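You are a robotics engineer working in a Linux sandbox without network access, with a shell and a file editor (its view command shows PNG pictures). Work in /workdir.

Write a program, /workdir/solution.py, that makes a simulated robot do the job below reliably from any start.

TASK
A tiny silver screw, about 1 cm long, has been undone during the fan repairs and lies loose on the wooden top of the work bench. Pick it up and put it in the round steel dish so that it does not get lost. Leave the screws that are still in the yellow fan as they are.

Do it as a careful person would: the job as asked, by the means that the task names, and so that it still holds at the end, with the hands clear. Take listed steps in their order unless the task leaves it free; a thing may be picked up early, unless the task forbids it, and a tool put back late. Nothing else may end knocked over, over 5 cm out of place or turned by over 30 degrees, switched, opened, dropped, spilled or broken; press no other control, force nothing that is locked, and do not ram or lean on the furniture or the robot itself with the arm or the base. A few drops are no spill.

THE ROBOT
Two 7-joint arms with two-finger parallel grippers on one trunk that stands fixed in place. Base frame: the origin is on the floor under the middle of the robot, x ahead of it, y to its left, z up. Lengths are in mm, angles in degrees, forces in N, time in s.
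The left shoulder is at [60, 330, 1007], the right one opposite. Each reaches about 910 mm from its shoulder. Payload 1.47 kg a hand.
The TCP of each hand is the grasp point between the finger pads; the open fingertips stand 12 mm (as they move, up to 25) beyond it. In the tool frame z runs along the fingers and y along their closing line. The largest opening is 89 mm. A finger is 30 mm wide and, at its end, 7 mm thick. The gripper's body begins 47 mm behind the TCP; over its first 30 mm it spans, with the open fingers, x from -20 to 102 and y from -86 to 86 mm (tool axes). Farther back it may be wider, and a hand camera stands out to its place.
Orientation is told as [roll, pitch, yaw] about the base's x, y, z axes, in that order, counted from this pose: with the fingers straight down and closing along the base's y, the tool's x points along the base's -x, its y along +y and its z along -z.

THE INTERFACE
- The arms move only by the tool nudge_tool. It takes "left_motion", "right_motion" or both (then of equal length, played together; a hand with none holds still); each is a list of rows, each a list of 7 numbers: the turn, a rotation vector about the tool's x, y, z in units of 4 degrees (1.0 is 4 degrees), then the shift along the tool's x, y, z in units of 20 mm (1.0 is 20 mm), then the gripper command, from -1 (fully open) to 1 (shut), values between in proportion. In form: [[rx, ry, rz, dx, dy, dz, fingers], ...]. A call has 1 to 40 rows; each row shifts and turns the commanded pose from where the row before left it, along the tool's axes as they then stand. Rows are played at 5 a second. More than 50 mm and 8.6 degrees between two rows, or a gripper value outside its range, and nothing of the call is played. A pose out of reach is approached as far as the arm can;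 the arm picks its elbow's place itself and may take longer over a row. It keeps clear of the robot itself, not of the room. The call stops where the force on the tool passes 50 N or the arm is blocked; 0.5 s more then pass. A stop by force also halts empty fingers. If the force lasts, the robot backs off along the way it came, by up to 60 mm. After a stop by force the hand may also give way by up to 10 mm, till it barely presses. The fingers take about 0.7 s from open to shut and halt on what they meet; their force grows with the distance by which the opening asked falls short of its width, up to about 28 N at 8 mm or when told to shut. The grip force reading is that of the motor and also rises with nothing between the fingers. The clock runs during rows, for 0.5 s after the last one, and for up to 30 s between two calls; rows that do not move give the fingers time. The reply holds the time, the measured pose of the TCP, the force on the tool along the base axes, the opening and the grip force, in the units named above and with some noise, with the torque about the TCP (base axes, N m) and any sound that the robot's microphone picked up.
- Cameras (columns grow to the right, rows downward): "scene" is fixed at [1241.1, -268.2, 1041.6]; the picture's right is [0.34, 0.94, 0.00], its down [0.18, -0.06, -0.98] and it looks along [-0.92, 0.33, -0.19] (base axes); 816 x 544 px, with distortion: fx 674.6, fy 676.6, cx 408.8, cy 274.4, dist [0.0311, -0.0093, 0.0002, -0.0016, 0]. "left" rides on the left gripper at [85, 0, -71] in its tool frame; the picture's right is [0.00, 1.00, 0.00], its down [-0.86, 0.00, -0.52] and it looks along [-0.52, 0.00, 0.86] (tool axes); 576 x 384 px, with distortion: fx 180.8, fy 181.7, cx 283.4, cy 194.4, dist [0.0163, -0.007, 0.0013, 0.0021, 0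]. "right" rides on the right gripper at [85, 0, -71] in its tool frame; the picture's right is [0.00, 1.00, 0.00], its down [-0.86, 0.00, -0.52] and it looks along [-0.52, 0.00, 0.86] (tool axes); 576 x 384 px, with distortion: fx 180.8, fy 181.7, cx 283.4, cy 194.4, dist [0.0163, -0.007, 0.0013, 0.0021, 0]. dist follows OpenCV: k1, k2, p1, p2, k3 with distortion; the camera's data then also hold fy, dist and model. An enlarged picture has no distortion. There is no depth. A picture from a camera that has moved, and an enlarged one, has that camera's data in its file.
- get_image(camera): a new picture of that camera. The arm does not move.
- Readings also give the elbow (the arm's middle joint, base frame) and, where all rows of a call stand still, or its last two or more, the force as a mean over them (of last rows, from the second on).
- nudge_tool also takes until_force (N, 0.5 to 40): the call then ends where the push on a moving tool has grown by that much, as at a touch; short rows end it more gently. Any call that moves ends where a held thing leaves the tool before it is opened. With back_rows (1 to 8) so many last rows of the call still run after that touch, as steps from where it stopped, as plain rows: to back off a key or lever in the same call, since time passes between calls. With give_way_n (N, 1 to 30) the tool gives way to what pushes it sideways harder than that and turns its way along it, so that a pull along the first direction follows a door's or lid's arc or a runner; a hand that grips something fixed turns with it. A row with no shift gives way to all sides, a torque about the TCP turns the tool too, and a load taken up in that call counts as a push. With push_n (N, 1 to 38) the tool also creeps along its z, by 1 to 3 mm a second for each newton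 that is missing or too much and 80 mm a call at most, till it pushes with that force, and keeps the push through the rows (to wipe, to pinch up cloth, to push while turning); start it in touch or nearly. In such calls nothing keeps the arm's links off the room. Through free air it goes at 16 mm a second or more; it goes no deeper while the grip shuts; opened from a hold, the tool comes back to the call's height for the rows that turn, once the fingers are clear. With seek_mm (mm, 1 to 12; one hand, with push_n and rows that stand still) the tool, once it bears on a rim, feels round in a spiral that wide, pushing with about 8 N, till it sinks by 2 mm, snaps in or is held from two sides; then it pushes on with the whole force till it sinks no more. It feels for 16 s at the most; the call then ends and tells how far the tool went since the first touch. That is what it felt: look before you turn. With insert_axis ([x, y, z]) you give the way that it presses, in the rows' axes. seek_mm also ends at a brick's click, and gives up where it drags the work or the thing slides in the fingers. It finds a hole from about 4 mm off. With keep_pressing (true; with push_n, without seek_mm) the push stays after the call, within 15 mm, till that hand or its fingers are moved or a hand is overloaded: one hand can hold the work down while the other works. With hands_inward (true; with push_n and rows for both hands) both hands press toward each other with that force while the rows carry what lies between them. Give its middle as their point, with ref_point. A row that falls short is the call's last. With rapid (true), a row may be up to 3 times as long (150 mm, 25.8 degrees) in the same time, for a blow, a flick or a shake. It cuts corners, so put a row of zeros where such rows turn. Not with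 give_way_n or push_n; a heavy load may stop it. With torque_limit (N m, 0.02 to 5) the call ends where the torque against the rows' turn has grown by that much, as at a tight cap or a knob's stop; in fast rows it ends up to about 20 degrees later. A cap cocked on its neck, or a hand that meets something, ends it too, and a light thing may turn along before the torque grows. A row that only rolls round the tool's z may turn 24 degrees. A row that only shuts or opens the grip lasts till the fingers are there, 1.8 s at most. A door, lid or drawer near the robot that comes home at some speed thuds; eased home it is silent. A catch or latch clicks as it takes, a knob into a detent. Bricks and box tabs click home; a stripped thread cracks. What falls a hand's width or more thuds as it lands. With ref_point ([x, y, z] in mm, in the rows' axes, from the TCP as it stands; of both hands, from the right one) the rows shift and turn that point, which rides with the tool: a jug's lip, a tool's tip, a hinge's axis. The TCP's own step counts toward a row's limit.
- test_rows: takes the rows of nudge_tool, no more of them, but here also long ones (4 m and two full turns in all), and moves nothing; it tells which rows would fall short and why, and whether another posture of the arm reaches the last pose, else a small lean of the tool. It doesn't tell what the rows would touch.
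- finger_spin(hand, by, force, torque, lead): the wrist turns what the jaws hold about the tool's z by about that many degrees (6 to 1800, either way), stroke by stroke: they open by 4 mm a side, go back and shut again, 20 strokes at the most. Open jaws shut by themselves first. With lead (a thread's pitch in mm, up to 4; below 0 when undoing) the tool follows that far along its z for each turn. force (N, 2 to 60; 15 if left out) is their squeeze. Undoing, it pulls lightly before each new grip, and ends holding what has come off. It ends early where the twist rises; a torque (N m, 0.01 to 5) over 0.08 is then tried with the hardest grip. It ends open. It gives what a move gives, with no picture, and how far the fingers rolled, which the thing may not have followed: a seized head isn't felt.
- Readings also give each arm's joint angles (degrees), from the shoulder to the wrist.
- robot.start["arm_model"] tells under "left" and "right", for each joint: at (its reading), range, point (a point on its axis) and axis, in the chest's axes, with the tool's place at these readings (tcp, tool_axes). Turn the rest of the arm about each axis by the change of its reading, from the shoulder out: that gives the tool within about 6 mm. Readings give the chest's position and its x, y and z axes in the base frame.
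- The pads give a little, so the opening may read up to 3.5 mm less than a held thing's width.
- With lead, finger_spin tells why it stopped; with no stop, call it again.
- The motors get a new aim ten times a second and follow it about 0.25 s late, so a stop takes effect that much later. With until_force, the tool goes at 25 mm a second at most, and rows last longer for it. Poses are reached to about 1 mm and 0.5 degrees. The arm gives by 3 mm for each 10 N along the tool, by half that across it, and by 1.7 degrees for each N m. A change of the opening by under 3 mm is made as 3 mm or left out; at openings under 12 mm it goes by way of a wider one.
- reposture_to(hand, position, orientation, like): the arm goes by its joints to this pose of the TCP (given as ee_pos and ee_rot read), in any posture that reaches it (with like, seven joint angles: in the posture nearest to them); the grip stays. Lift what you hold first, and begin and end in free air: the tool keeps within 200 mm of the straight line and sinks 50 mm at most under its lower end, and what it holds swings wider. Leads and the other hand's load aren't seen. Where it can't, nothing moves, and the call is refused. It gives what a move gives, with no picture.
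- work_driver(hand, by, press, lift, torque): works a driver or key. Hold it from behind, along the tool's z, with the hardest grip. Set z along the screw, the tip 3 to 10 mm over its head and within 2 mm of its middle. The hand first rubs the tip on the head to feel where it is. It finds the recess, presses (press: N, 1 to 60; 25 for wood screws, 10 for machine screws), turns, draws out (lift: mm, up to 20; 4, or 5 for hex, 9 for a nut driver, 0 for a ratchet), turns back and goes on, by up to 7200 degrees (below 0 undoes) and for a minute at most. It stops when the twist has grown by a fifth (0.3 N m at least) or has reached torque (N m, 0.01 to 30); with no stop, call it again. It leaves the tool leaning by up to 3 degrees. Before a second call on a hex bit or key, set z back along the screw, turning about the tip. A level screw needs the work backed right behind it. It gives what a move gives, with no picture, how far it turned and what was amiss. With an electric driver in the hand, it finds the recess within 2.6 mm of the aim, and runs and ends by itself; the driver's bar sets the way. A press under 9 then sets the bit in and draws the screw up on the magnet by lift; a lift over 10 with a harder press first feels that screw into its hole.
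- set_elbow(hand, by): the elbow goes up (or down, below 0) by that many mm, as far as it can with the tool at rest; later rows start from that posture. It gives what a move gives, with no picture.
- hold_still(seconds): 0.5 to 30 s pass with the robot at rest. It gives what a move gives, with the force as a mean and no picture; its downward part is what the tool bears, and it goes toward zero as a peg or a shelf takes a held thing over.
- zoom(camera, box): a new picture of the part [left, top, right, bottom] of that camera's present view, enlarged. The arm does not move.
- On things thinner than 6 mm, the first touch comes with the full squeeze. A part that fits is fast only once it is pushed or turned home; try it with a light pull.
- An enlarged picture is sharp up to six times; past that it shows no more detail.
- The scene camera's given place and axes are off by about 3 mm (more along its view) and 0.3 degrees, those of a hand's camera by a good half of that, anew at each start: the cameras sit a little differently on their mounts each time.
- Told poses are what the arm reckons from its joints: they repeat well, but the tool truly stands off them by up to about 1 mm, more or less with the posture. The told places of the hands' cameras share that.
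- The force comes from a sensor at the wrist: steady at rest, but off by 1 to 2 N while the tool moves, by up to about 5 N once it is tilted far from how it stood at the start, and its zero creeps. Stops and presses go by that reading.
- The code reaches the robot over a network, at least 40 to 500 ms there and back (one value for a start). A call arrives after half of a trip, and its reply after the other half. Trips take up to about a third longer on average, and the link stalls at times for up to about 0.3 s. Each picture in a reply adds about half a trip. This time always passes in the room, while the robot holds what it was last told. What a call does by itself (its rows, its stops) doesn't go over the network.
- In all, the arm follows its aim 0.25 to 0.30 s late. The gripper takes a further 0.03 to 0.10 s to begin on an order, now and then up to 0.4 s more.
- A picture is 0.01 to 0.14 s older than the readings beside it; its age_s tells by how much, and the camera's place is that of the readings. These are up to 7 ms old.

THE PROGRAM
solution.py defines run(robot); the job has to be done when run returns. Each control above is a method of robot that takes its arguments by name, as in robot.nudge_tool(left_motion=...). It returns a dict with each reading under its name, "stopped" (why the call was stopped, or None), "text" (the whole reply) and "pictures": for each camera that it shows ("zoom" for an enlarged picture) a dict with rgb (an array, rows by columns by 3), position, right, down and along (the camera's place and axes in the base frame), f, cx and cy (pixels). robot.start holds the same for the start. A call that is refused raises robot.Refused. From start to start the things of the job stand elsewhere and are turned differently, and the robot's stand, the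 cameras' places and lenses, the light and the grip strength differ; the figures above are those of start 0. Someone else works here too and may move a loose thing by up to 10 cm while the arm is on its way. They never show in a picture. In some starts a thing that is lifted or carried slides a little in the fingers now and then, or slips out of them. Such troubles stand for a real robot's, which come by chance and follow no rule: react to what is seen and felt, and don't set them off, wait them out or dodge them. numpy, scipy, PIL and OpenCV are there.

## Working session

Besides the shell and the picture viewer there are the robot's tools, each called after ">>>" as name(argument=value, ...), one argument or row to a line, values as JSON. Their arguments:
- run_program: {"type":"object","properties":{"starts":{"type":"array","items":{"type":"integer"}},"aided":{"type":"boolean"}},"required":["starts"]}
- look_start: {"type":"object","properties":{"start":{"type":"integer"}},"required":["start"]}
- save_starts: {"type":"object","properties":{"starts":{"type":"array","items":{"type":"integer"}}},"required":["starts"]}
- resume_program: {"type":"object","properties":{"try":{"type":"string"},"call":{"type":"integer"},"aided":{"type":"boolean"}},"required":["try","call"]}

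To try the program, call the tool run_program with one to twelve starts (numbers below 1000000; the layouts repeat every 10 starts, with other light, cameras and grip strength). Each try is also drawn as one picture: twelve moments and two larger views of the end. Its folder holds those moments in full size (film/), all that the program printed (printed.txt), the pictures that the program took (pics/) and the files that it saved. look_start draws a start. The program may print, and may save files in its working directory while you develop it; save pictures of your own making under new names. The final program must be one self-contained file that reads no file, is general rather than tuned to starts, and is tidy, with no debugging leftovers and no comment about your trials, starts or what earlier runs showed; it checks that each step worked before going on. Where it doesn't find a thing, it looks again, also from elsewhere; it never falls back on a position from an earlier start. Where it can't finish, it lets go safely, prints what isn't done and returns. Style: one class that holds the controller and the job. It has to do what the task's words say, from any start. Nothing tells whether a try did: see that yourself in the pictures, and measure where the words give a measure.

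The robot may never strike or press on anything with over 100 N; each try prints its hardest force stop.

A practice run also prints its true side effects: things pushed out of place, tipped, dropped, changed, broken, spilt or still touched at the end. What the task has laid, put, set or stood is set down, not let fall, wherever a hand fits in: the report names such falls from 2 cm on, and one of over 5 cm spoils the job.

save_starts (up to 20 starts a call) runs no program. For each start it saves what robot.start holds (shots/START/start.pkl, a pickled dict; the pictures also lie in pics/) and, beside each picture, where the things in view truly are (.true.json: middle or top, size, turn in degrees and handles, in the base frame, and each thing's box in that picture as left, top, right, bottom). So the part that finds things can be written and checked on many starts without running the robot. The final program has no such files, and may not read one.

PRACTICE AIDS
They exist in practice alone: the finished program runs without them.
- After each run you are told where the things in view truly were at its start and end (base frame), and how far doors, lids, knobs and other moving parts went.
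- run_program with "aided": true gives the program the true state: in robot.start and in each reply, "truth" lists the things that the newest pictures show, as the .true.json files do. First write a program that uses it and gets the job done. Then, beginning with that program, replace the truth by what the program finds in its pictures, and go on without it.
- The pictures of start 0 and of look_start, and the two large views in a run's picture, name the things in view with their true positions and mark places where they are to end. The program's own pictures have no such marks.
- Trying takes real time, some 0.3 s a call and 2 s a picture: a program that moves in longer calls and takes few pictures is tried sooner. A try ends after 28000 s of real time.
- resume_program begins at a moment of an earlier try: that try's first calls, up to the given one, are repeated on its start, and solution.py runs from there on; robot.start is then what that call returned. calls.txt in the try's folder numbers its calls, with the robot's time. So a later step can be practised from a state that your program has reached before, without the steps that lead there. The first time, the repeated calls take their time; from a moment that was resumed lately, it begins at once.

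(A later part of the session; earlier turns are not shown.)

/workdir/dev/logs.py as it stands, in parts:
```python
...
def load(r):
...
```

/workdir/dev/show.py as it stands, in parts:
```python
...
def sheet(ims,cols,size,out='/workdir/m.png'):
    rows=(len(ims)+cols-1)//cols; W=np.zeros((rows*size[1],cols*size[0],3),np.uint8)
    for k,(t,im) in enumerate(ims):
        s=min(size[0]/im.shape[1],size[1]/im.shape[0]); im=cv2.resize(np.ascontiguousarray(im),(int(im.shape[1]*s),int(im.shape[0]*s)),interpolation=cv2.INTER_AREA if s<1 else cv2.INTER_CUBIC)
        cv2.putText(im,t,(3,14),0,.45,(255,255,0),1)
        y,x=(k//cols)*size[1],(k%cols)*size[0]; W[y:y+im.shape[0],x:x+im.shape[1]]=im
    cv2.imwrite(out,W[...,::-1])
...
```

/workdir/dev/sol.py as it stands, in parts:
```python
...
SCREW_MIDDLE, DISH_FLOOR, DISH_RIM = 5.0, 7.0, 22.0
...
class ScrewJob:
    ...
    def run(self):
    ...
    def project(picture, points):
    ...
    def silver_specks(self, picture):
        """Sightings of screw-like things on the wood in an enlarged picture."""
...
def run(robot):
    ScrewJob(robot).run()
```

```bash
cd /workdir && sed -n 380,800p dev/sol.py
```

```text
        vector = matrix @ [0, 0, self.bench + SCREW_MIDDLE]
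        for sighting in sightings:
            way = sighting["point"] - sighting["eye"]
            across = np.eye(3) - np.outer(way, way) / (way @ way)
            matrix, vector = matrix + across, vector + across @ sighting["eye"]
        return np.linalg.solve(matrix, vector)

    # ------------------------------------------------------------------ planning

    def take_hand(self, spot, axis):
        """Go on with the hand that gets at both the screw and the dish more easily."""
        costs = {hand: self.choose(hand, spot, axis)[1] + min(self.choose(hand, self.dish, into_dish=True)[1], 20)
                 + 0.5 * (hand != self.hand) for hand in SIDE}
        hand = min(costs, key=costs.get)
        if np.isfinite(costs[hand]):
            self.use(hand)
        return np.isfinite(costs[hand])

    def use(self, hand):
        """Make this the working hand, with the other one out of its way."""
        if hand != self.hand:
            other = "left" if hand == "right" else "right"
            self.travel(other, np.array([400, SIDE[other] * 480, self.bench + PARK, HOME_SWING[other], 0.0]), CHECK)
            self.hand = hand

    def choose(self, hand, spot, axis=None, into_dish=False):
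        """The best stance on the bench at a spot and its cost; None where the arm does not reach."""
        stances = np.array([[spot[0], spot[1], self.bench, swing, lean] for swing in SWINGS for lean in LEANS])
        swing, lean = stances[:, 3], stances[:, 4]
        cost = np.abs(lean) / 10 + np.abs(swing - self.stance(hand)[3]) / 120
        for step in self.approach(hand, stances):
            cost += np.where(self.slack(hand, step) > 14, 0, np.inf)
            crowding = self.crowding(hand, step, not into_dish)
            cost += np.sqrt(crowding) + 2 * (crowding > 0)
        if axis is not None:
            skew = (self.bearing(hand, stances) + swing - axis + 90) % 180 - 90
            cost += np.minimum((skew / 25) ** 2, 3)
        for miss in self.misses_near(spot):
            if miss["hand"] == hand:
                cost += 1.5 * np.exp(-((swing - miss["swing"]) / 45) ** 2)
        return (stances[cost.argmin()] if np.isfinite(cost.min()) else None), cost.min()

    def approach(self, hand, stances):
        return np.array([self.raised(hand, stances, height) for height in (0, NEAR, 2 * NEAR, HOVER)])

    def raised(self, hand, stances, height):
        """Stances drawn back along the fingers, or moved on along them, to a height over the bench."""
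        moved = np.array(stances, float)
        yaw = np.radians(self.bearing(hand, moved) + moved[..., 3])
        back = (self.bench + height - moved[..., 2]) * np.tan(np.radians(moved[..., 4]))
        moved[..., 0] -= back * np.cos(yaw)
        moved[..., 1] -= back * np.sin(yaw)
        moved[..., 2] = self.bench + height
        return moved

    def bearing(self, hand, stances):
        return np.degrees(np.arctan2(stances[..., 1] - self.shoulder[hand][1], stances[..., 0] - self.shoulder[hand][0]))

    @staticmethod
    def tip_offset(yaw, lean):
        """From the TCP to a stance's point; with a lean that lies near the pads' low corner."""
        yaw, slant = np.radians(yaw), np.radians(np.abs(lean))
        inset = np.clip(2 / np.maximum(np.tan(slant), 1e-3), 3.5, PAD)
        ahead = np.sign(lean) * (TIP * np.sin(slant) - PAD * np.cos(slant) + inset)
        return np.stack([ahead * np.cos(yaw), ahead * np.sin(yaw), -TIP * np.cos(slant) - PAD * np.sin(slant)], -1)

    def poses(self, hand, stances):
        stances = np.atleast_2d(np.asarray(stances, float))
        yaw, lean = self.bearing(hand, stances) + stances[:, 3], stances[:, 4]
        axes = Rotation.from_euler("ZY", np.stack([yaw, -lean], -1), degrees=True).as_matrix() @ FINGERS_DOWN
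        return stances[:, :3] - self.tip_offset(yaw, lean), axes

    def slack(self, hand, stances):
        """How much of the arm's length is left over."""
        tcp, axes = self.poses(hand, stances)
        wrist = tcp - WRIST_BACK * axes[..., 2] - self.shoulder[hand]
        along = (wrist * axes[..., 2]).sum(1)
        aside = np.linalg.norm(wrist - along[:, None] * axes[..., 2], axis=1)
        return ARM_LENGTH - np.hypot(along, aside - WRIST_ASIDE)

    def crowding(self, hand, stances, mind_dish=True):
        """Zero where the hand keeps its distance from all things, more the closer it comes."""
        tcp, axes = self.poses(hand, stances)
        points = tcp[:, None] + HAND_POINTS @ axes.transpose(0, 2, 1)
        lack = np.maximum(12 - self.room[self.cell(points)], 0)
        if mind_dish and self.dish is not None:
            beside = np.linalg.norm(points[..., :2] - self.dish, axis=2) - self.dish_radius
            lack += np.maximum(6 - np.maximum(beside, points[..., 2] - self.bench - DISH_RIM), 0)
        return lack.sum(1)

    def between(self, hand, stances, step):
        """The stances of the rows along a chain of stances, after the first."""
        chain = []
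        for a, b in zip(stances, stances[1:]):
            turn = np.abs(b - a)[3:].sum() + np.linalg.norm((b - a)[:2]) / 7
            count = int(np.ceil(max(np.linalg.norm((b - a)[:3]) / step, turn / 7, 0.0) - 0.02))
            chain += list(np.linspace(a, b, count + 1)[1:])
        return np.array(chain or [stances[-1]])

    def travel(self, hand, goal, lowest, step=30):
        """Go to a stance by the lowest way that is free and in reach, if need be drawn in to the shoulder."""
        start, best = self.stance(hand), (np.inf, None)
        for height in np.arange(lowest, max(lowest, SURVEY) + 40, 25):
            ends = [self.raised(hand, end, max(height, end[2] - self.bench)) for end in (start, goal)]
            for pull in (0, 0.1, 0.2, 0.3):
                drawn_in = [end + [*(pull * (self.shoulder[hand] - end[:3])[:2]), 0, 0, 0] for end in ends]
                route = [ends[0], *drawn_in, ends[1], goal]
                chain = self.between(hand, [start, *route], 15)
                cost = (height + 60 * pull + 10 * np.sqrt(self.crowding(hand, chain)).sum()
                        + 100 * np.maximum(8 - self.slack(hand, chain), 0).max())
                if cost < best[0]:
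                    best = (cost, route)
        return self.follow(hand, best[1], step)

    # ------------------------------------------------------------------ the controller

    def pose(self, hand):
        axes = Rotation.from_euler("xyz", self.reading[hand + "_ee_rot"], degrees=True).as_matrix() @ FINGERS_DOWN
        return np.array(self.reading[hand + "_ee_pos"], float), axes

    def stance(self, hand):
        tcp, axes = self.pose(hand)
        yaw, lean = np.degrees(np.arctan2(-axes[0, 1], axes[1, 1])), -np.degrees(np.arcsin(axes[2, 0]))
        point = tcp + self.tip_offset(yaw, lean)
        return np.array([*point, (yaw - self.bearing(hand, point)) % 360, lean])

    def holding(self):
        return bool(self.hand and self.opening[self.hand] == 0 and 0.7 < self.reading[self.hand + "_grip_width"] < 13)

    def still_row(self, hand):
        return [0.0] * 6 + [1 - 2 * self.opening[hand] / FULL_OPENING]

    def set_jaws(self, hand, opening):
        self.opening[hand] = opening
        self.reading = self.robot.nudge_tool(**{hand + "_motion": [self.still_row(hand)] * 2})

    def follow(self, hand, stances, step, **options):
        """Move through a chain of stances; True if the hand got to the last one."""
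        tcps, frames = self.poses(hand, self.between(hand, [self.stance(hand), *stances], step))
        for first in range(0, len(tcps), 39):
            (tcp, axes), rows = self.pose(hand), []
            for next_tcp, next_axes in zip(tcps[first:first + 39], frames[first:first + 39]):
                turn = Rotation.from_matrix(axes.T @ next_axes).as_rotvec(degrees=True)
                rows.append([*(turn / 4).tolist(), *((next_tcp - tcp) @ axes / 20).tolist(), self.still_row(hand)[6]])
                tcp, axes = next_tcp, next_axes
            self.reading = self.robot.nudge_tool(**{hand + "_motion": rows + [self.still_row(hand)]}, **options)
            if self.reading["stopped"] or np.linalg.norm(self.pose(hand)[0] - tcp) > 6:
                return False
        return True

    def touch_down(self, hand, stance, expected):
        """Sink gently until something is felt; its height over the bench, or None."""
        goal = np.array([*stance[:2], self.bench - 9, *stance[3:]])
        loaded = self.holding()
        for force in (2, 3):
            if self.follow(hand, [goal], 2, until_force=force) or self.holding() != loaded:
                return None
            height = self.stance(hand)[2] - self.bench
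            if height < expected + 5:
                break
        return height

    # ------------------------------------------------------------------ pictures

    def tagged(self, camera, picture):
        """A hand's picture gets the tool's pose, and its camera's place is put right."""
        if camera == "scene":
            return picture
        tcp, axes = self.pose(camera)
        return {**picture, "position": picture["position"] + axes @ self.camera_shift[camera],
                "tool": (tcp, axes, self.reading[camera + "_grip_width"])}

    def picture(self, camera):
        return self.tagged(camera, self.robot.get_image(camera=camera)["pictures"][camera])

    def zoom(self, camera, box):
        return self.tagged(camera, self.robot.zoom(camera=camera, box=[int(edge) for edge in box])["pictures"]["zoom"])

    def zoom_at(self, hand, point, times):
        """An enlarged picture round a point; where to cut comes from the camera's mount."""
        lens = self.robot.start["pictures"][hand]
        axes = Rotation.from_euler("xyz", self.robot.start[hand + "_ee_rot"], degrees=True).as_matrix() @ FINGERS_DOWN
        tcp, now = self.pose(hand)
        middle = np.array(self.project(lens, self.robot.start[hand + "_ee_pos"] + axes @ ((point - tcp) @ now)))
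        size = np.array(lens["rgb"].shape[1::-1])
        corner = np.clip(middle - size / times / 2, 0, size - size / times)
        return self.zoom(hand, [*corner, *(corner + size / times)])

    def align_camera(self, hand):
        """Correct the camera's place by where it sees the outline of the dark fingertips."""
        tcp, axes = self.pose(hand)
        picture = self.zoom_at(hand, tcp + axes @ [PAD, 0, TIP], 4)
        half = picture.pop("tool")[2] / 2
        y, z = np.meshgrid(np.arange(-150, 151) / 5, TIP + np.arange(-90, 51) / 5, indexing="ij")
        points = tcp + np.dstack([np.full_like(y, PAD), y, z]) @ axes.T
        light = self.sample(picture, self.log_colour(picture["rgb"])[..., 0], points)[0]
        light = np.minimum(light, np.percentile(light, 5) + 0.8)
        outside = np.maximum(np.abs(y) - half - FINGER, z - TIP)
        outline = (outside * np.exp(-2 * outside ** 2) * (np.abs(y) > half + 2.5))[35:-35, 60:-40]
        outline = np.where(outline > 0, outline / outline[outline > 0].sum(), -outline / outline[outline < 0].sum())
        contrast = cv2.matchTemplate(light, outline.astype(np.float32), cv2.TM_CCORR)
        if contrast.max() > 0.25:
            error = np.array([0, *(np.array(np.unravel_index(contrast.argmax(), contrast.shape)) - [35, 60]) / 5])
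            way = [PAD, 0, TIP] - (picture["position"] - tcp) @ axes
            self.camera_shift[hand] -= error - way * (way @ error) / (way @ way)

    @staticmethod
    def project(picture, points):
        offset = np.asarray(points, float) - picture["position"]
        depth = np.maximum(offset @ picture["along"], 1e-3)
        x = np.clip(offset @ picture["right"] / depth, -2.5, 2.5)
        y = np.clip(offset @ picture["down"] / depth, -2.5, 2.5)
        k1, k2, p1, p2, k3 = picture.get("dist", np.zeros(5))
        r2 = np.minimum(x * x + y * y, 4)
        gain = 1 + r2 * (k1 + r2 * (k2 + r2 * k3))
        u = x * gain + 2 * p1 * x * y + p2 * (r2 + 2 * x * x)
        v = y * gain + 2 * p2 * x * y + p1 * (r2 + 2 * y * y)
        return picture["f"] * u + picture["cx"], picture.get("fy", picture["f"]) * v + picture["cy"]

    @staticmethod
    def ray(picture, u, v):
        """The unit direction of a pixel of an enlarged picture, which has no distortion."""
        way = (picture["along"] + picture["right"] * (u - picture["cx"]) / picture["f"]
               + picture["down"] * (v - picture["cy"]) / picture["f"])
        return way / np.linalg.norm(way)

    @staticmethod
    def behind_hand(picture, points):
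        """Which points the camera's own gripper hides."""
        tcp, axes, opening = picture["tool"]
        eye = (picture["position"] - tcp) @ axes
        way = (points - tcp) @ axes - eye
        hidden = np.zeros(points.shape[:-1], bool)
        for x in np.linspace(-PAD - 1, PAD + 1, 5):
            part = (x - eye[0]) / np.minimum(way[..., 0], -1e-6)
            y, z = np.abs(eye[1] + part * way[..., 1]), eye[2] + part * way[..., 2]
            within = y < opening / 2 + np.interp(z, [-45, -25, 8, 16], [52, 19, 15, 9.5])
            hidden |= (part < 1) & within & (z < TIP + 2) & ((y > opening / 2 - 2) | (z < -25))
        return hidden

    @classmethod
    def sample(cls, picture, image, points):
        """The image's values at a 2D array of points, and which of the points are in view."""
        u, v = cls.project(picture, points)
        rows, columns = image.shape[:2]
        seen = (u >= 0) & (u <= columns - 1) & (v >= 0) & (v <= rows - 1)
        seen &= (points - picture["position"]) @ picture["along"] > 20
        if "tool" in picture:
            seen &= ~cls.behind_hand(picture, points)
        return cv2.remap(image, u.astype(np.float32), v.astype(np.float32), cv2.INTER_LINEAR), seen

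    @staticmethod
    def log_colour(rgb, blur=0.8):
        return np.log(cv2.GaussianBlur(rgb.astype(np.float32), (0, 0), blur) + 4)

    @staticmethod
    def is_wood(colour):
        red, yellow = colour[..., 0] - colour[..., 1], colour[..., 1] - colour[..., 2]
        return ((red > 0.07) & (red + yellow > 0.2) & (red + yellow < 1.25) & (yellow < 0.85)
                & (yellow < 2.2 * red + 0.1) & (red < 1.5 * yellow + 0.1))

    @staticmethod
    def grid(xs, ys, z):
        x, y = np.meshgrid(xs, ys, indexing="ij")
        return np.dstack([x, y, np.full_like(x, z)])

    # ------------------------------------------------------------------ finding things

    def measure_bench(self, pictures, heights):
        """Take the height at which the wood's grain agrees best between the pictures."""
        layers = []
        for picture in pictures:
            colour = self.log_colour(picture["rgb"])
            wood = ndimage.binary_erosion(self.is_wood(colour), np.ones((3, 3)))
            layers.append(np.dstack([colour.mean(2), wood]).astype(np.float32))
        scores = np.zeros(len(heights))
        for index, z in enumerate(heights):
            points = self.grid(np.arange(400, 1000, 3.0), np.arange(-600, 600, 6.0), z)
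            grains = []
            for picture, layer in zip(pictures, layers):
                values, seen = self.sample(picture, layer, points)
                wood = (seen & (values[..., 1] > 0.99)).astype(np.float32)
                fine, coarse = (cv2.GaussianBlur(values[..., 0] * wood, (0, 0), blur)
                                / (cv2.GaussianBlur(wood, (0, 0), blur) + 1e-6) for blur in (1, 4))
                grain = np.clip(fine - coarse, -0.05, 0.05) * wood
                for other, other_wood in grains:
                    norm = np.sqrt((grain ** 2 * other_wood).sum() * (other ** 2 * wood).sum() + 1e-9)
                    overlap = min(1.0, np.sqrt((wood * other_wood).sum() / 4000))
                    scores[index] += (grain * other).sum() / norm * overlap
                grains.append((grain, wood))
        self.bench = float(heights[scores.argmax()])
        return scores.max() > 0.25

    def map_points(self, level):
        xs, ys = (MAP_CORNER[k] + CELL * np.arange(MAP_SHAPE[k]) for k in (0, 1))
        return self.grid(xs, ys, self.bench + 2 + CELL * level)

    def cell(self, points):
        index = np.round((points - np.append(MAP_CORNER, self.bench + 2)) / CELL).astype(int)
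        return tuple(np.clip(index[..., k], 0, MAP_SHAPE[k] - 1) for k in range(3))

    def map_bench(self, pictures):
        """Carve away the space through which wood is seen; what is left standing may be a thing."""
        for picture in pictures:
            wood = ndimage.binary_erosion(self.is_wood(self.log_colour(picture["rgb"])), np.ones((3, 3)))
            for level in range(MAP_SHAPE[2]):
                values, seen = self.sample(picture, wood.astype(np.float32), self.map_points(level))
                free = seen & (values > 0.99)
                self.solid[..., level] &= ~free
                if level == 0:
                    self.bare_votes += free
        if self.dish is not None:
            self.solid[np.linalg.norm(self.map_points(0)[..., :2] - self.dish, axis=2) < self.dish_radius + 10] = False
        past_edge = np.cumsum(ndimage.binary_opening(self.bare_votes >= 2, np.ones((7, 7))), axis=0)
        self.on_bench = ndimage.binary_dilation(past_edge > 0, iterations=3)
        footprints = ndimage.binary_opening(self.solid[..., 0] & (past_edge > 8), np.ones((2, 2)))
        things = np.logical_and.accumulate(self.solid, axis=2) & footprints[..., None]
        self.room = ndimage.distance_transform_edt(~things, sampling=CELL) - CELL

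    def find_dish(self, pictures, near=None):
        """Look for a grey disc ringed by wood at the height of the rim."""
        if near is None:
            xs, ys = np.arange(400, 1000, 2.0), np.arange(-600, 600, 2.0)
        else:
            xs, ys = (middle + np.arange(-190, 191, 2.0) for middle in near)
        points = self.grid(xs, ys, self.bench + DISH_RIM)
        grey, wood, views = np.zeros((3, len(xs), len(ys)), np.float32)
        for picture in pictures:
            colour, seen = self.sample(picture, self.log_colour(picture["rgb"]), points)
            grey += seen & (np.ptp(colour, axis=2) < 0.22) & (colour[..., 1] > 3.5)
            wood += seen & self.is_wood(colour)
            views += seen
        distance = 2 * np.hypot(*np.mgrid[-40:41, -40:41])

        def share(layer, inner, outer):
            ring = np.clip(distance - inner + 1, 0, 2) * np.clip(outer - distance + 1, 0, 2) / 4
            count, total = (cv2.filter2D(a, -1, ring.astype(np.float32), borderType=cv2.BORDER_CONSTANT)
                            for a in (layer, views))
            return count / np.maximum(total, 0.5 * ring.sum())

        best = (0.0, None, None)
        for radius in [self.dish_radius] if self.dish_radius else range(38, 66, 2):
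            score = share(grey, -1, radius) * share(grey, radius - 7, radius) * share(wood, radius, radius + 9)
            index = np.unravel_index(score.argmax(), score.shape)
            if score[index] > best[0]:
                best = (score[index], points[index][:2], radius)
        if best[0] > 0.35:
            self.dish, self.dish_radius = best[1:]
        return best[0] > 0.35

    def silver_specks(self, picture):
        """Sightings of screw-like things on the wood in an enlarged picture."""
        eye, (rows, columns) = picture["position"], picture["rgb"].shape[:2]
        scale = picture["f"] * max(-self.ray(picture, columns / 2, rows / 2)[2], 0.35) / (eye[2] - self.bench)
        colour = self.log_colour(picture["rgb"], max(0.8, 0.5 * scale))
        warmth = colour[..., 0] - colour[..., 2]
        around = cv2.morphologyEx(warmth, cv2.MORPH_CLOSE, np.ones((int(20 * scale) | 1,) * 2))
        pale = around - warmth > 0.55 * np.maximum(around, 0.3)
        _, _, stats, centres = cv2.connectedComponentsWithStats(pale.astype(np.uint8))
        sightings = []
        for (_, _, width, height, area), centre in zip(stats[1:], centres[1:]):
            way = self.ray(picture, *centre)
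            if way[2] > -0.25:
                continue
            point = eye + way * (self.bench + SCREW_MIDDLE - eye[2]) / way[2]
            pixel, cell = (point - eye) @ picture["along"] / picture["f"], self.cell(point)
            if area * pixel ** 2 > 5 and max(width, height) * pixel < 30 and self.on_bench[cell[:2]]:
                sightings.append(self.inspect(picture, point))
        return [sighting for sighting in sightings if sighting]

    def inspect(self, picture, point):
        """Judge a speck on a patch square to the line of sight, at three samples a millimetre."""
        eye = picture["position"]
        way = (point - eye) / np.linalg.norm(point - eye)
        across = np.cross(way, [0, 0, 1.0])
        across /= np.linalg.norm(across)
        frame = np.array([across, np.cross(way, across)])
        offsets = np.dstack(np.meshgrid(*[np.arange(-66, 67) / 3] * 2))
        points = point + offsets @ frame
        rgb, seen = self.sample(picture, cv2.GaussianBlur(picture["rgb"].astype(np.float32), (0, 0), 0.7), points)
        if self.dish is not None:
            at_rim = eye + (points - eye) * (self.bench + DISH_RIM - eye[2]) / (points[..., 2:] - eye[2])
            seen &= np.linalg.norm(at_rim[..., :2] - self.dish, axis=2) > self.dish_radius + 2
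        colour, distance = self.log_colour(rgb, 1.0), np.linalg.norm(offsets, axis=2)
        warmth, wood = colour[..., 0] - colour[..., 2], self.is_wood(colour)
        ring = seen & wood & (distance > 9) & (distance < 17)
        if ring.sum() < 1200:
            return None
        ground = np.median(colour[ring], axis=0)
        pallor = 1 - warmth / np.median(warmth[ring])
        pale = cv2.morphologyEx((seen & (pallor > 0.45)).astype(np.uint8), cv2.MORPH_CLOSE,
                                cv2.getStructuringElement(cv2.MORPH_ELLIPSE, (9, 9)))
        labels = cv2.connectedComponents(pale)[1]
        middle = labels[(distance < 4) & (labels > 0)]
        if not middle.size:
            return None
        blob = labels == np.bincount(middle).argmax()
        area, gap = blob.sum() / 9, ndimage.distance_transform_edt(~blob) / 3
        if not 14 < area < 90 or not seen[gap < 0.7].all():
            return None
        axes = np.linalg.eigh(np.cov(offsets[blob].T))[1]
        width, length = np.ptp(offsets[blob] @ axes, axis=0)
        alone = (wood & (np.abs(pallor) < 0.45))[seen & (gap > 2) & (gap < 7)].mean()
        gaudy = (np.ptp(colour, axis=2) > np.ptp(ground) + 0.45)[seen & (gap < 5)].mean()
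        silver = np.percentile(pallor[blob], 75)
        shine = np.percentile(colour[blob][:, 1], 80) - ground[1]
        # A faint or thin speck passes only where it is clearly no part of something else.
        plain = alone > 0.95 and width > 3.2 and silver > 0.58 or alone > 0.65 and width > 4.8 and silver > 0.75
        if not (plain and width < 10.5 and 5.5 < length < 14.5 and gaudy < 0.03 and shine > -0.3):
            return None
        # A standing screw always seems upright in the patch; any other long axis lies on the bench.
        lying = length > 1.25 * width and abs(axes[0, 1]) > 0.35
        axis = axes[:, 1] @ frame
        axis -= way * axis[2] / way[2]
        way = point + offsets[blob].mean(0) @ frame - eye
        return {"eye": eye, "point": eye + way * (self.bench + SCREW_MIDDLE - eye[2]) / way[2],
                "axis": np.degrees(np.arctan2(axis[1], axis[0])) if lying else None,
                "score": alone ** 4 * min(silver, 0.85) * min(area, 35) * min(width, 5.5) * (1 if "tool" in picture else 0.7)}


def run(robot):
```

```bash
cd /workdir && cat dev/wrap.py dev/stress.py; ls; ls dev; ls runs 2>/dev/null | tail -30
```

```text
# ---- dev logging ----
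import pickle, time
class Logged(ScrewJob):
    def __init__(s, robot):
        super().__init__(robot); s.log = []; s.truth = robot.start.get('truth'); s.depth = 0; s.tag = ''
    def say(s, *a):
        print(f"{s.reading['time']:.0f}", *a)
    def tr(s, n):
        for x in s.truth or []:
            if n in x['name']: return np.array(x['centre'])
    def keep(s, camera, r, key):
        if r.get('truth') is not None: s.truth = r['truth']
        p = s.tagged(camera, r['pictures'][key]); s.log.append((s.tag, camera + ('z' if key == 'zoom' else ''), dict(p), {'truth': r.get('truth'), 'bench': s.bench, 'dish': s.dish, 'radius': s.dish_radius})); return p
    def picture(s, camera): return s.keep(camera, s.robot.get_image(camera=camera), camera)
    def zoom(s, camera, box): return s.keep(camera, s.robot.zoom(camera=camera, box=[int(e) for e in box]), 'zoom')
    def scan(s, camera):
        s.tag = 'tile'; r = super().scan(camera); s.say('scan', camera, [(x['point'][:2].round().tolist(), round(x['score'])) for x in r]); s.tag = ''; return r
    def look_closely(s, hand, spot, times):
        s.tag = 'close'; r = super().look_closely(hand, spot, times); s.tag = ''
        s.say('close', r and (r['point'][:2].round(1).tolist(), r['axis'] and round(r['axis']), round(r['score']))); return r
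    def align_camera(s, hand):
        s.tag = 'align'; super().align_camera(hand); s.tag = ''; s.say('align', s.camera_shift[hand].round(1), 'at', hand, s.stance(hand).round().tolist())
    def touch_down(s, hand, stance, e):
        r = super().touch_down(hand, stance, e); s.say('touch', r and round(r, 1), s.stance(hand).round(1).tolist()); return r
    def follow(s, hand, stances, step, **o):
        r = super().follow(hand, stances, step, **o)
        if not r and not o: s.say('FOLLOW FAILED', hand, np.round(stances[-1]).tolist(), s.stance(hand).round().tolist(), (s.reading['stopped'] or '')[:90], s.reading[hand + '_joint angles'])
        return r
    def note_miss(s, spot):
        import sys; s.say('MISS line', sys._getframe(1).f_lineno, spot.round().tolist()); return super().note_miss(spot)
    def grasp(s, hand, stance, sighting):
        r = super().grasp(hand, stance, sighting); s.say('grasp', r, s.reading[hand + '_grip_width']); return r
    def take_bearings(s):
        r = super().take_bearings(); s.say('bench', s.bench, 'dish', s.dish, s.dish_radius); return r
    def screw_in_dish(s):
        s.tag = 'check'; r = super().screw_in_dish(); s.tag = ''; s.say('in dish', r, s.dish); return r
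    def shift_dish(s, spot):
        a = s.dish; super().shift_dish(spot); s.say('SHIFT', a, s.dish)
JOB = Logged
def run(robot):
    j = JOB(robot)
    try: j.run()
    finally: pickle.dump(j.log, open('log.pkl', 'wb'))


class Stress(Logged):
    """after each grasp, drop the screw somewhere and let the job recover"""
    PLAN = ['free', 'free', 'dish']
    def __init__(s, robot):
        super().__init__(robot); s.plan = list(s.PLAN); s.rng = np.random.default_rng(int(abs(robot.start['left_ee_pos'][0]) * 10))
    def say(s, *a):
        if a[0] in ('align', 'scan', 'bench'): return
        super().say(*a)
    def deliver(s):
        if not s.plan: return super().deliver()
        kind = s.plan.pop(0); h = s.hand
        for _ in range(300):
            if kind == 'free': P = np.array([s.rng.uniform(600, 800), s.rng.uniform(-330, 330), s.bench])
            if kind == 'far': P = np.array([s.rng.uniform(770, 880), s.rng.uniform(-400, 400), s.bench])
            if kind == 'other': P = np.array([s.rng.uniform(700, 800), -np.sign(s.dish[1]) * s.rng.uniform(280, 400), s.bench])
            if kind in ('dish', 'in'):
                a = s.rng.uniform(0, 6.28); P = np.array([*(s.dish + (56 if kind == 'dish' else 20) * np.array([np.cos(a), np.sin(a)])), s.bench])
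            elif np.linalg.norm(P[:2] - s.dish) < 110: continue
            if not ndimage.binary_erosion(s.on_bench, iterations=12)[s.cell(P)[:2]]: continue
            st, c = s.choose(h, P, into_dish=True)
            if st is not None and s.crowding(h, s.approach(h, st), False).max() == 0: break
        if s.travel(h, st + [0, 0, CARRY, 0, 0], CARRY, 20):
            if kind not in ('dish', 'in'): s.follow(h, [st + [0, 0, 14, 0, 0]], 10)
            s.set_jaws(h, 26); s.reading = s.robot.hold_still(seconds=1)
        s.last_spot = s.stance(h)[:3]; s.picture(h)
        s.say('DROP', kind, P[:2].round(), 'truth', [(x['centre'], x['tilt'], x['yaw']) for x in s.truth if 'spare fan' in x['name']])
        return False
JOB = Stress
dev
m.png
m0.png
m1.png
m2.png
m3.png
pics
runs
shots
solution.py
start0
col.py
det.py
e1.py
e2.py
e3.py
feat.py
feats.py
geo.py
hm.py
kin.py
lib.py
logs.py
map.py
mont.py
show.py
sol.py
stress.py
sweep.py
t1.py
t2.py
t3.py
t4.py
t5.py
t6.py
tf.py
v.py
wrap.py
002_start4
003_start4
004_start0
004_start1
004_start14
004_start2
004_start3
004_start5
004_start6
004_start7
004_start8
004_start9
005_start20
005_start21
006_start1
006_start14
006_start22
006_start23
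006_start25
006_start26
006_start27
006_start28
006_start29
007_start30
007_start33
007_start35
007_start37
```

```bash
cd /workdir && cat runs/007_start35/printed.txt | cut -c1-220 | head -90; python3 - <<'E'
import pickle
L=pickle.load(open('/workdir/runs/007_start35/log.pkl','rb'))
seen=set()
for tag,cam,p,m in L:
    for x in m['truth'] or []:
        if 'spare fan' in x['name']:
            k=tuple(x['centre'])
            if k not in seen:
                seen.add(k); print({a:b for a,b in x.items() if a not in('box',)})
E
```

```text
23 close ([639.5, -302.0], None, 164)
26 close ([639.3, -302.3], None, 164)
31 touch -4.1 [639.8, -302.1, 759.9, 325.0, 0.1]
32 close ([642.6, -304.1], None, 164)
33 grasp True 6.9
42 DROP free [732.  13.] truth [([736.0, 15.0, 762.0], 74, -94.0)]
58 close ([732.4, 14.0], 141, 95)
66 close ([735.5, 14.5], None, 115)
68 close None
68 MISS line 149 [736.0, 14.0, 765.0]
68 grasp False 26.0
76 close ([775.1, 62.1], -90, 106)
81 close ([773.4, 61.3], -83, 111)
83 close ([774.0, 61.0], -86, 114)
86 close ([773.6, 61.1], -86, 114)
89 touch 0.3 [773.2, 63.1, 760.2, 135.2, -19.9]
90 close ([774.3, 61.0], -90, 92)
93 MISS line 170 [774.0, 61.0, 765.0]
93 grasp False 26.0
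107 close ([777.1, 67.4], None, 101)
109 close ([777.4, 67.1], None, 90)
112 close ([777.9, 71.5], 92, 113)
116 touch -0.2 [780.4, 64.2, 760.0, 315.0, 20.2]
117 close None
120 MISS line 170 [781.0, 63.0, 759.0]
120 grasp False 26.0
134 close ([782.5, 58.9], -74, 127)
136 close ([782.4, 59.3], -77, 118)
140 touch 0.1 [781.4, 60.2, 760.1, 144.9, -19.9]
141 close ([782.1, 59.3], -82, 90)
144 MISS line 170 [783.0, 59.0, 766.0]
144 grasp False 26.0
153 close ([784.9, 61.4], -70, 111)
160 close ([781.5, 63.6], None, 109)
163 close ([780.8, 65.2], None, 41)
167 touch -0.1 [782.0, 62.4, 760.0, 324.9, 19.9]
168 close None
171 MISS line 170 [783.0, 62.0, 762.0]
171 grasp False 26.0
197 close None
197 MISS line 128 [513.0, -698.0, 765.0]
224 in dish False [628. 172.]
309 in dish False [624. 168.]
Not done, the screw is not known to be in the dish: the screw was not found.
{'name': 'spare fan screw 1', 'centre': [641.0, -302.0, 765.0], 'size': [7.0, 7.0, 11.0], 'yaw': -90.0, 'tilt': 0, 'foot_top_z': [760.0, 771.0]}
{'name': 'spare fan screw 1', 'centre': [736.0, 15.0, 762.0], 'size': [7.0, 7.0, 11.0], 'yaw': -94.0, 'tilt': 74, 'foot_top_z': [756.0, 769.0]}
{'name': 'spare fan screw 1', 'centre': [773.0, 63.0, 762.0], 'size': [7.0, 7.0, 11.0], 'yaw': -38.0, 'tilt': 75, 'foot_top_z': [757.0, 768.0]}
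{'name': 'spare fan screw 1', 'centre': [779.0, 65.0, 762.0], 'size': [7.0, 7.0, 11.0], 'yaw': -168.0, 'tilt': 74, 'foot_top_z': [756.0, 769.0]}
{'name': 'spare fan screw 1', 'centre': [781.0, 61.0, 762.0], 'size': [7.0, 7.0, 11.0], 'yaw': 153.0, 'tilt': 75, 'foot_top_z': [757.0, 768.0]}
{'name': 'spare fan screw 1', 'centre': [783.0, 62.0, 762.0], 'size': [7.0, 7.0, 11.0], 'yaw': 73.0, 'tilt': 75, 'foot_top_z': [757.0, 768.0]}
{'name': 'spare fan screw 1', 'centre': [777.0, 59.0, 762.0], 'size': [7.0, 7.0, 11.0], 'yaw': -152.0, 'tilt': 74, 'foot_top_z': [756.0, 769.0]}
```

```bash
cd /workdir && cat dev/v.py dev/show.py; grep -h grasp runs/006_*/printed.txt | head -30; ls runs/007_start35
```

```text
import sys,pickle
from show import sheet
ims=[]
for a in sys.argv[3:]:
    r,*n=a.split(':')
    L=[(f'{r[-8:]} {i} {l[0]} {l[1]}',l[2]['rgb']) for i,l in enumerate(pickle.load(open(f'/workdir/runs/{r}/log.pkl','rb'))) if l[0] in sys.argv[2].split(',') and 'z' in l[1]]
    ims+=L[int(n[0]):] if n else L
c=int(sys.argv[1]); sheet(ims,c,(1728//c,1152//c))
import sys,pickle,numpy as np,cv2
def sheet(ims,cols,size,out='/workdir/m.png'):
    rows=(len(ims)+cols-1)//cols; W=np.zeros((rows*size[1],cols*size[0],3),np.uint8)
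    for k,(t,im) in enumerate(ims):
        s=min(size[0]/im.shape[1],size[1]/im.shape[0]); im=cv2.resize(np.ascontiguousarray(im),(int(im.shape[1]*s),int(im.shape[0]*s)),interpolation=cv2.INTER_AREA if s<1 else cv2.INTER_CUBIC)
        cv2.putText(im,t,(3,14),0,.45,(255,255,0),1)
        y,x=(k//cols)*size[1],(k%cols)*size[0]; W[y:y+im.shape[0],x:x+im.shape[1]]=im
    cv2.imwrite(out,W[...,::-1])
if __name__=='__main__':
    cols=int(sys.argv[1]); tags=sys.argv[2].split(','); ims=[]
    for r in sys.argv[3:]:
        for i,l in enumerate(pickle.load(open(r+'/log.pkl','rb'))):
            if l[0] in tags or l[0]+':'+l[1][-1] in tags or tags==['all']: ims.append((f'{r.split("/")[-1]} {i} {l[0]} {l[1]}',l[2]['rgb']))
    sheet(ims,cols,(min(576,1728//cols),min(384,1152//cols)))
52 grasp True 7.2
45 grasp True 6.8
25 grasp False 25.9
44 grasp True 1.9
26 grasp False 25.9
44 grasp True 6.8
27 grasp False 25.9
47 grasp True 1.9
49 grasp True 6.7
34 grasp True 7.0
34 grasp True 6.8
43 grasp True 6.7
calls.txt
film
film.png
log.pkl
pics
printed.txt
solution.py
```

```bash
cd /workdir/dev && python3 - <<'E'
import pickle,numpy as np,cv2,sys
sys.path.insert(0,'.')
from show import sheet
from sol import ScrewJob as S
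ims=[]
for r in ['007_start30','007_start33','007_start35','007_start37']:
    L=pickle.load(open(f'/workdir/runs/{r}/log.pkl','rb'))
    for i,(tag,cam,p,m) in enumerate(L):
        if tag!='close': continue
        t=[x for x in m['truth'] or [] if 'spare fan' in x['name']]
        if not t or t[0]['tilt']<30 or t[0]['tilt']>150: continue
        c=np.array(t[0]['centre']); u,v=S.project(p,c)
        d=(c-p['position'])@p['along']; s=p['f']/d
        h=int(14*s); u=int(u); v=int(v)
        im=cv2.copyMakeBorder(p['rgb'],200,200,200,200,cv2.BORDER_CONSTANT)[v+200-h:v+200+h,u+200-h:u+200+h]
        if im.size==0: continue
        ims.append((f"{r[-2:]}.{i} {d:.0f} y{t[0]['yaw']:.0f}",im))
print(len(ims))
sheet(ims[:60],10,(172,172))
E
```

```text
61
```

View /workdir/m.png

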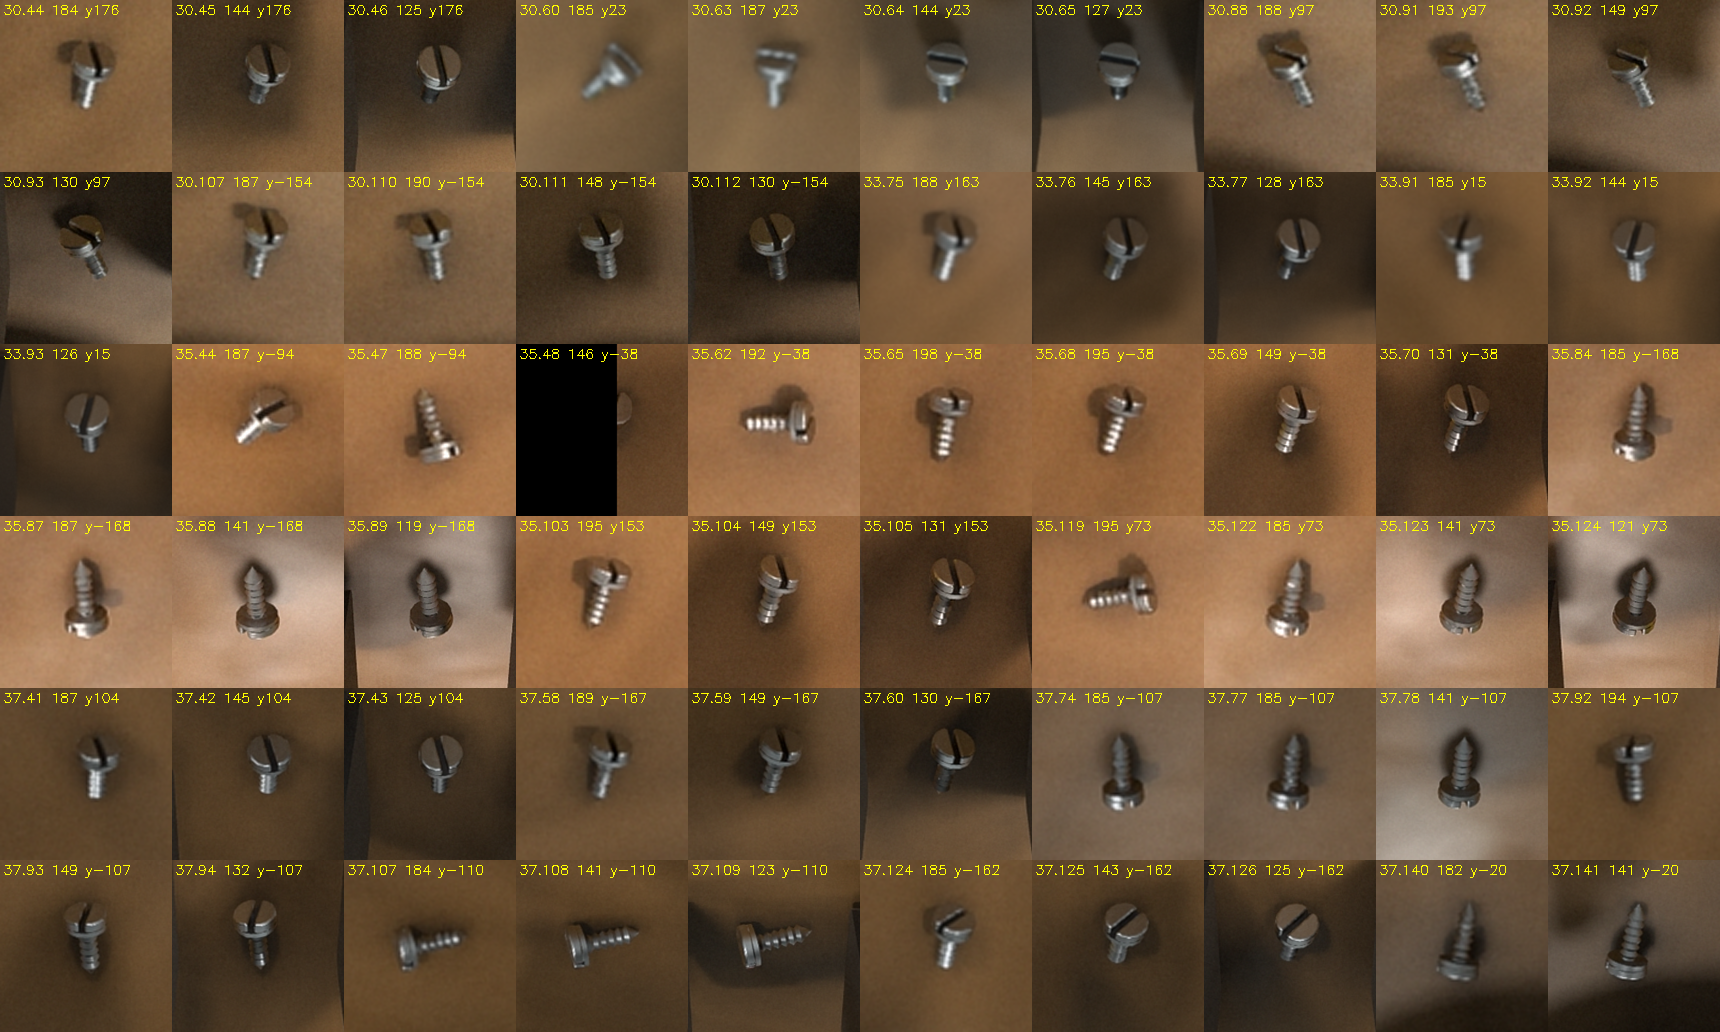

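```bash
cd /workdir/dev && cp sol.py sol_v1.py && python3 - <<'E'
import re
s=open('sol.py').read()
old=s[s.index("        way = point + offsets[blob].mean(0) @ frame - eye"):s.index("def run(robot):")]
new='''        bulk = cv2.GaussianBlur(ndimage.binary_fill_holes(blob).astype(np.float32), (0, 0), 6)
        way = point + offsets[bulk > 0.85 * bulk.max()].mean(0) @ frame - eye
        return {"eye": eye, "point": eye + way * (self.bench + SCREW_MIDDLE - eye[2]) / way[2],
                "axis": np.degrees(np.arctan2(axis[1], axis[0])) if lying else None,
                "score": alone ** 4 * min(silver, 0.85) * min(area, 35) * min(width, 5.5) * (1 if "tool" in picture else 0.7)}


'''
s=s.replace(old,new)
open('sol.py','w').write(s)
E
python3 - <<'E'
import pickle,numpy as np,cv2,sys
sys.path.insert(0,'/workdir/dev')
from show import sheet
from sol import ScrewJob as S
ims=[]
j=S.__new__(S); j.on_bench=np.ones((150,280),bool)
for r in ['007_start30','007_start33','007_start35','007_start37']:
    L=pickle.load(open(f'/workdir/runs/{r}/log.pkl','rb'))
    for i,(tag,cam,p,m) in enumerate(L):
        if tag!='close': continue
        t=[x for x in m['truth'] or [] if 'spare fan' in x['name']]
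        if not t: continue
        j.bench=m['bench']; j.dish=m['dish']; j.dish_radius=m['radius']
        c=np.array(t[0]['centre']); u,v=S.project(p,c)
        d=(c-p['position'])@p['along']; s=p['f']/d
        h=int(12*s); u=int(u); v=int(v)
        rgb=p['rgb'].copy()
        for x in j.silver_specks(p):
            a,b=S.project(p,x['point']); cv2.circle(rgb,(int(a),int(b)),2,(255,0,0),-1)
        im=cv2.copyMakeBorder(rgb,200,200,200,200,cv2.BORDER_CONSTANT)[v+200-h:v+200+h,u+200-h:u+200+h]
        if im.size==0: continue
        ims.append((f"{r[-2:]}.{i} {d:.0f} t{t[0]['tilt']:.0f}",im))
print(len(ims))
sheet(ims[:96],12,(144,144))
E
```

```text
72
```

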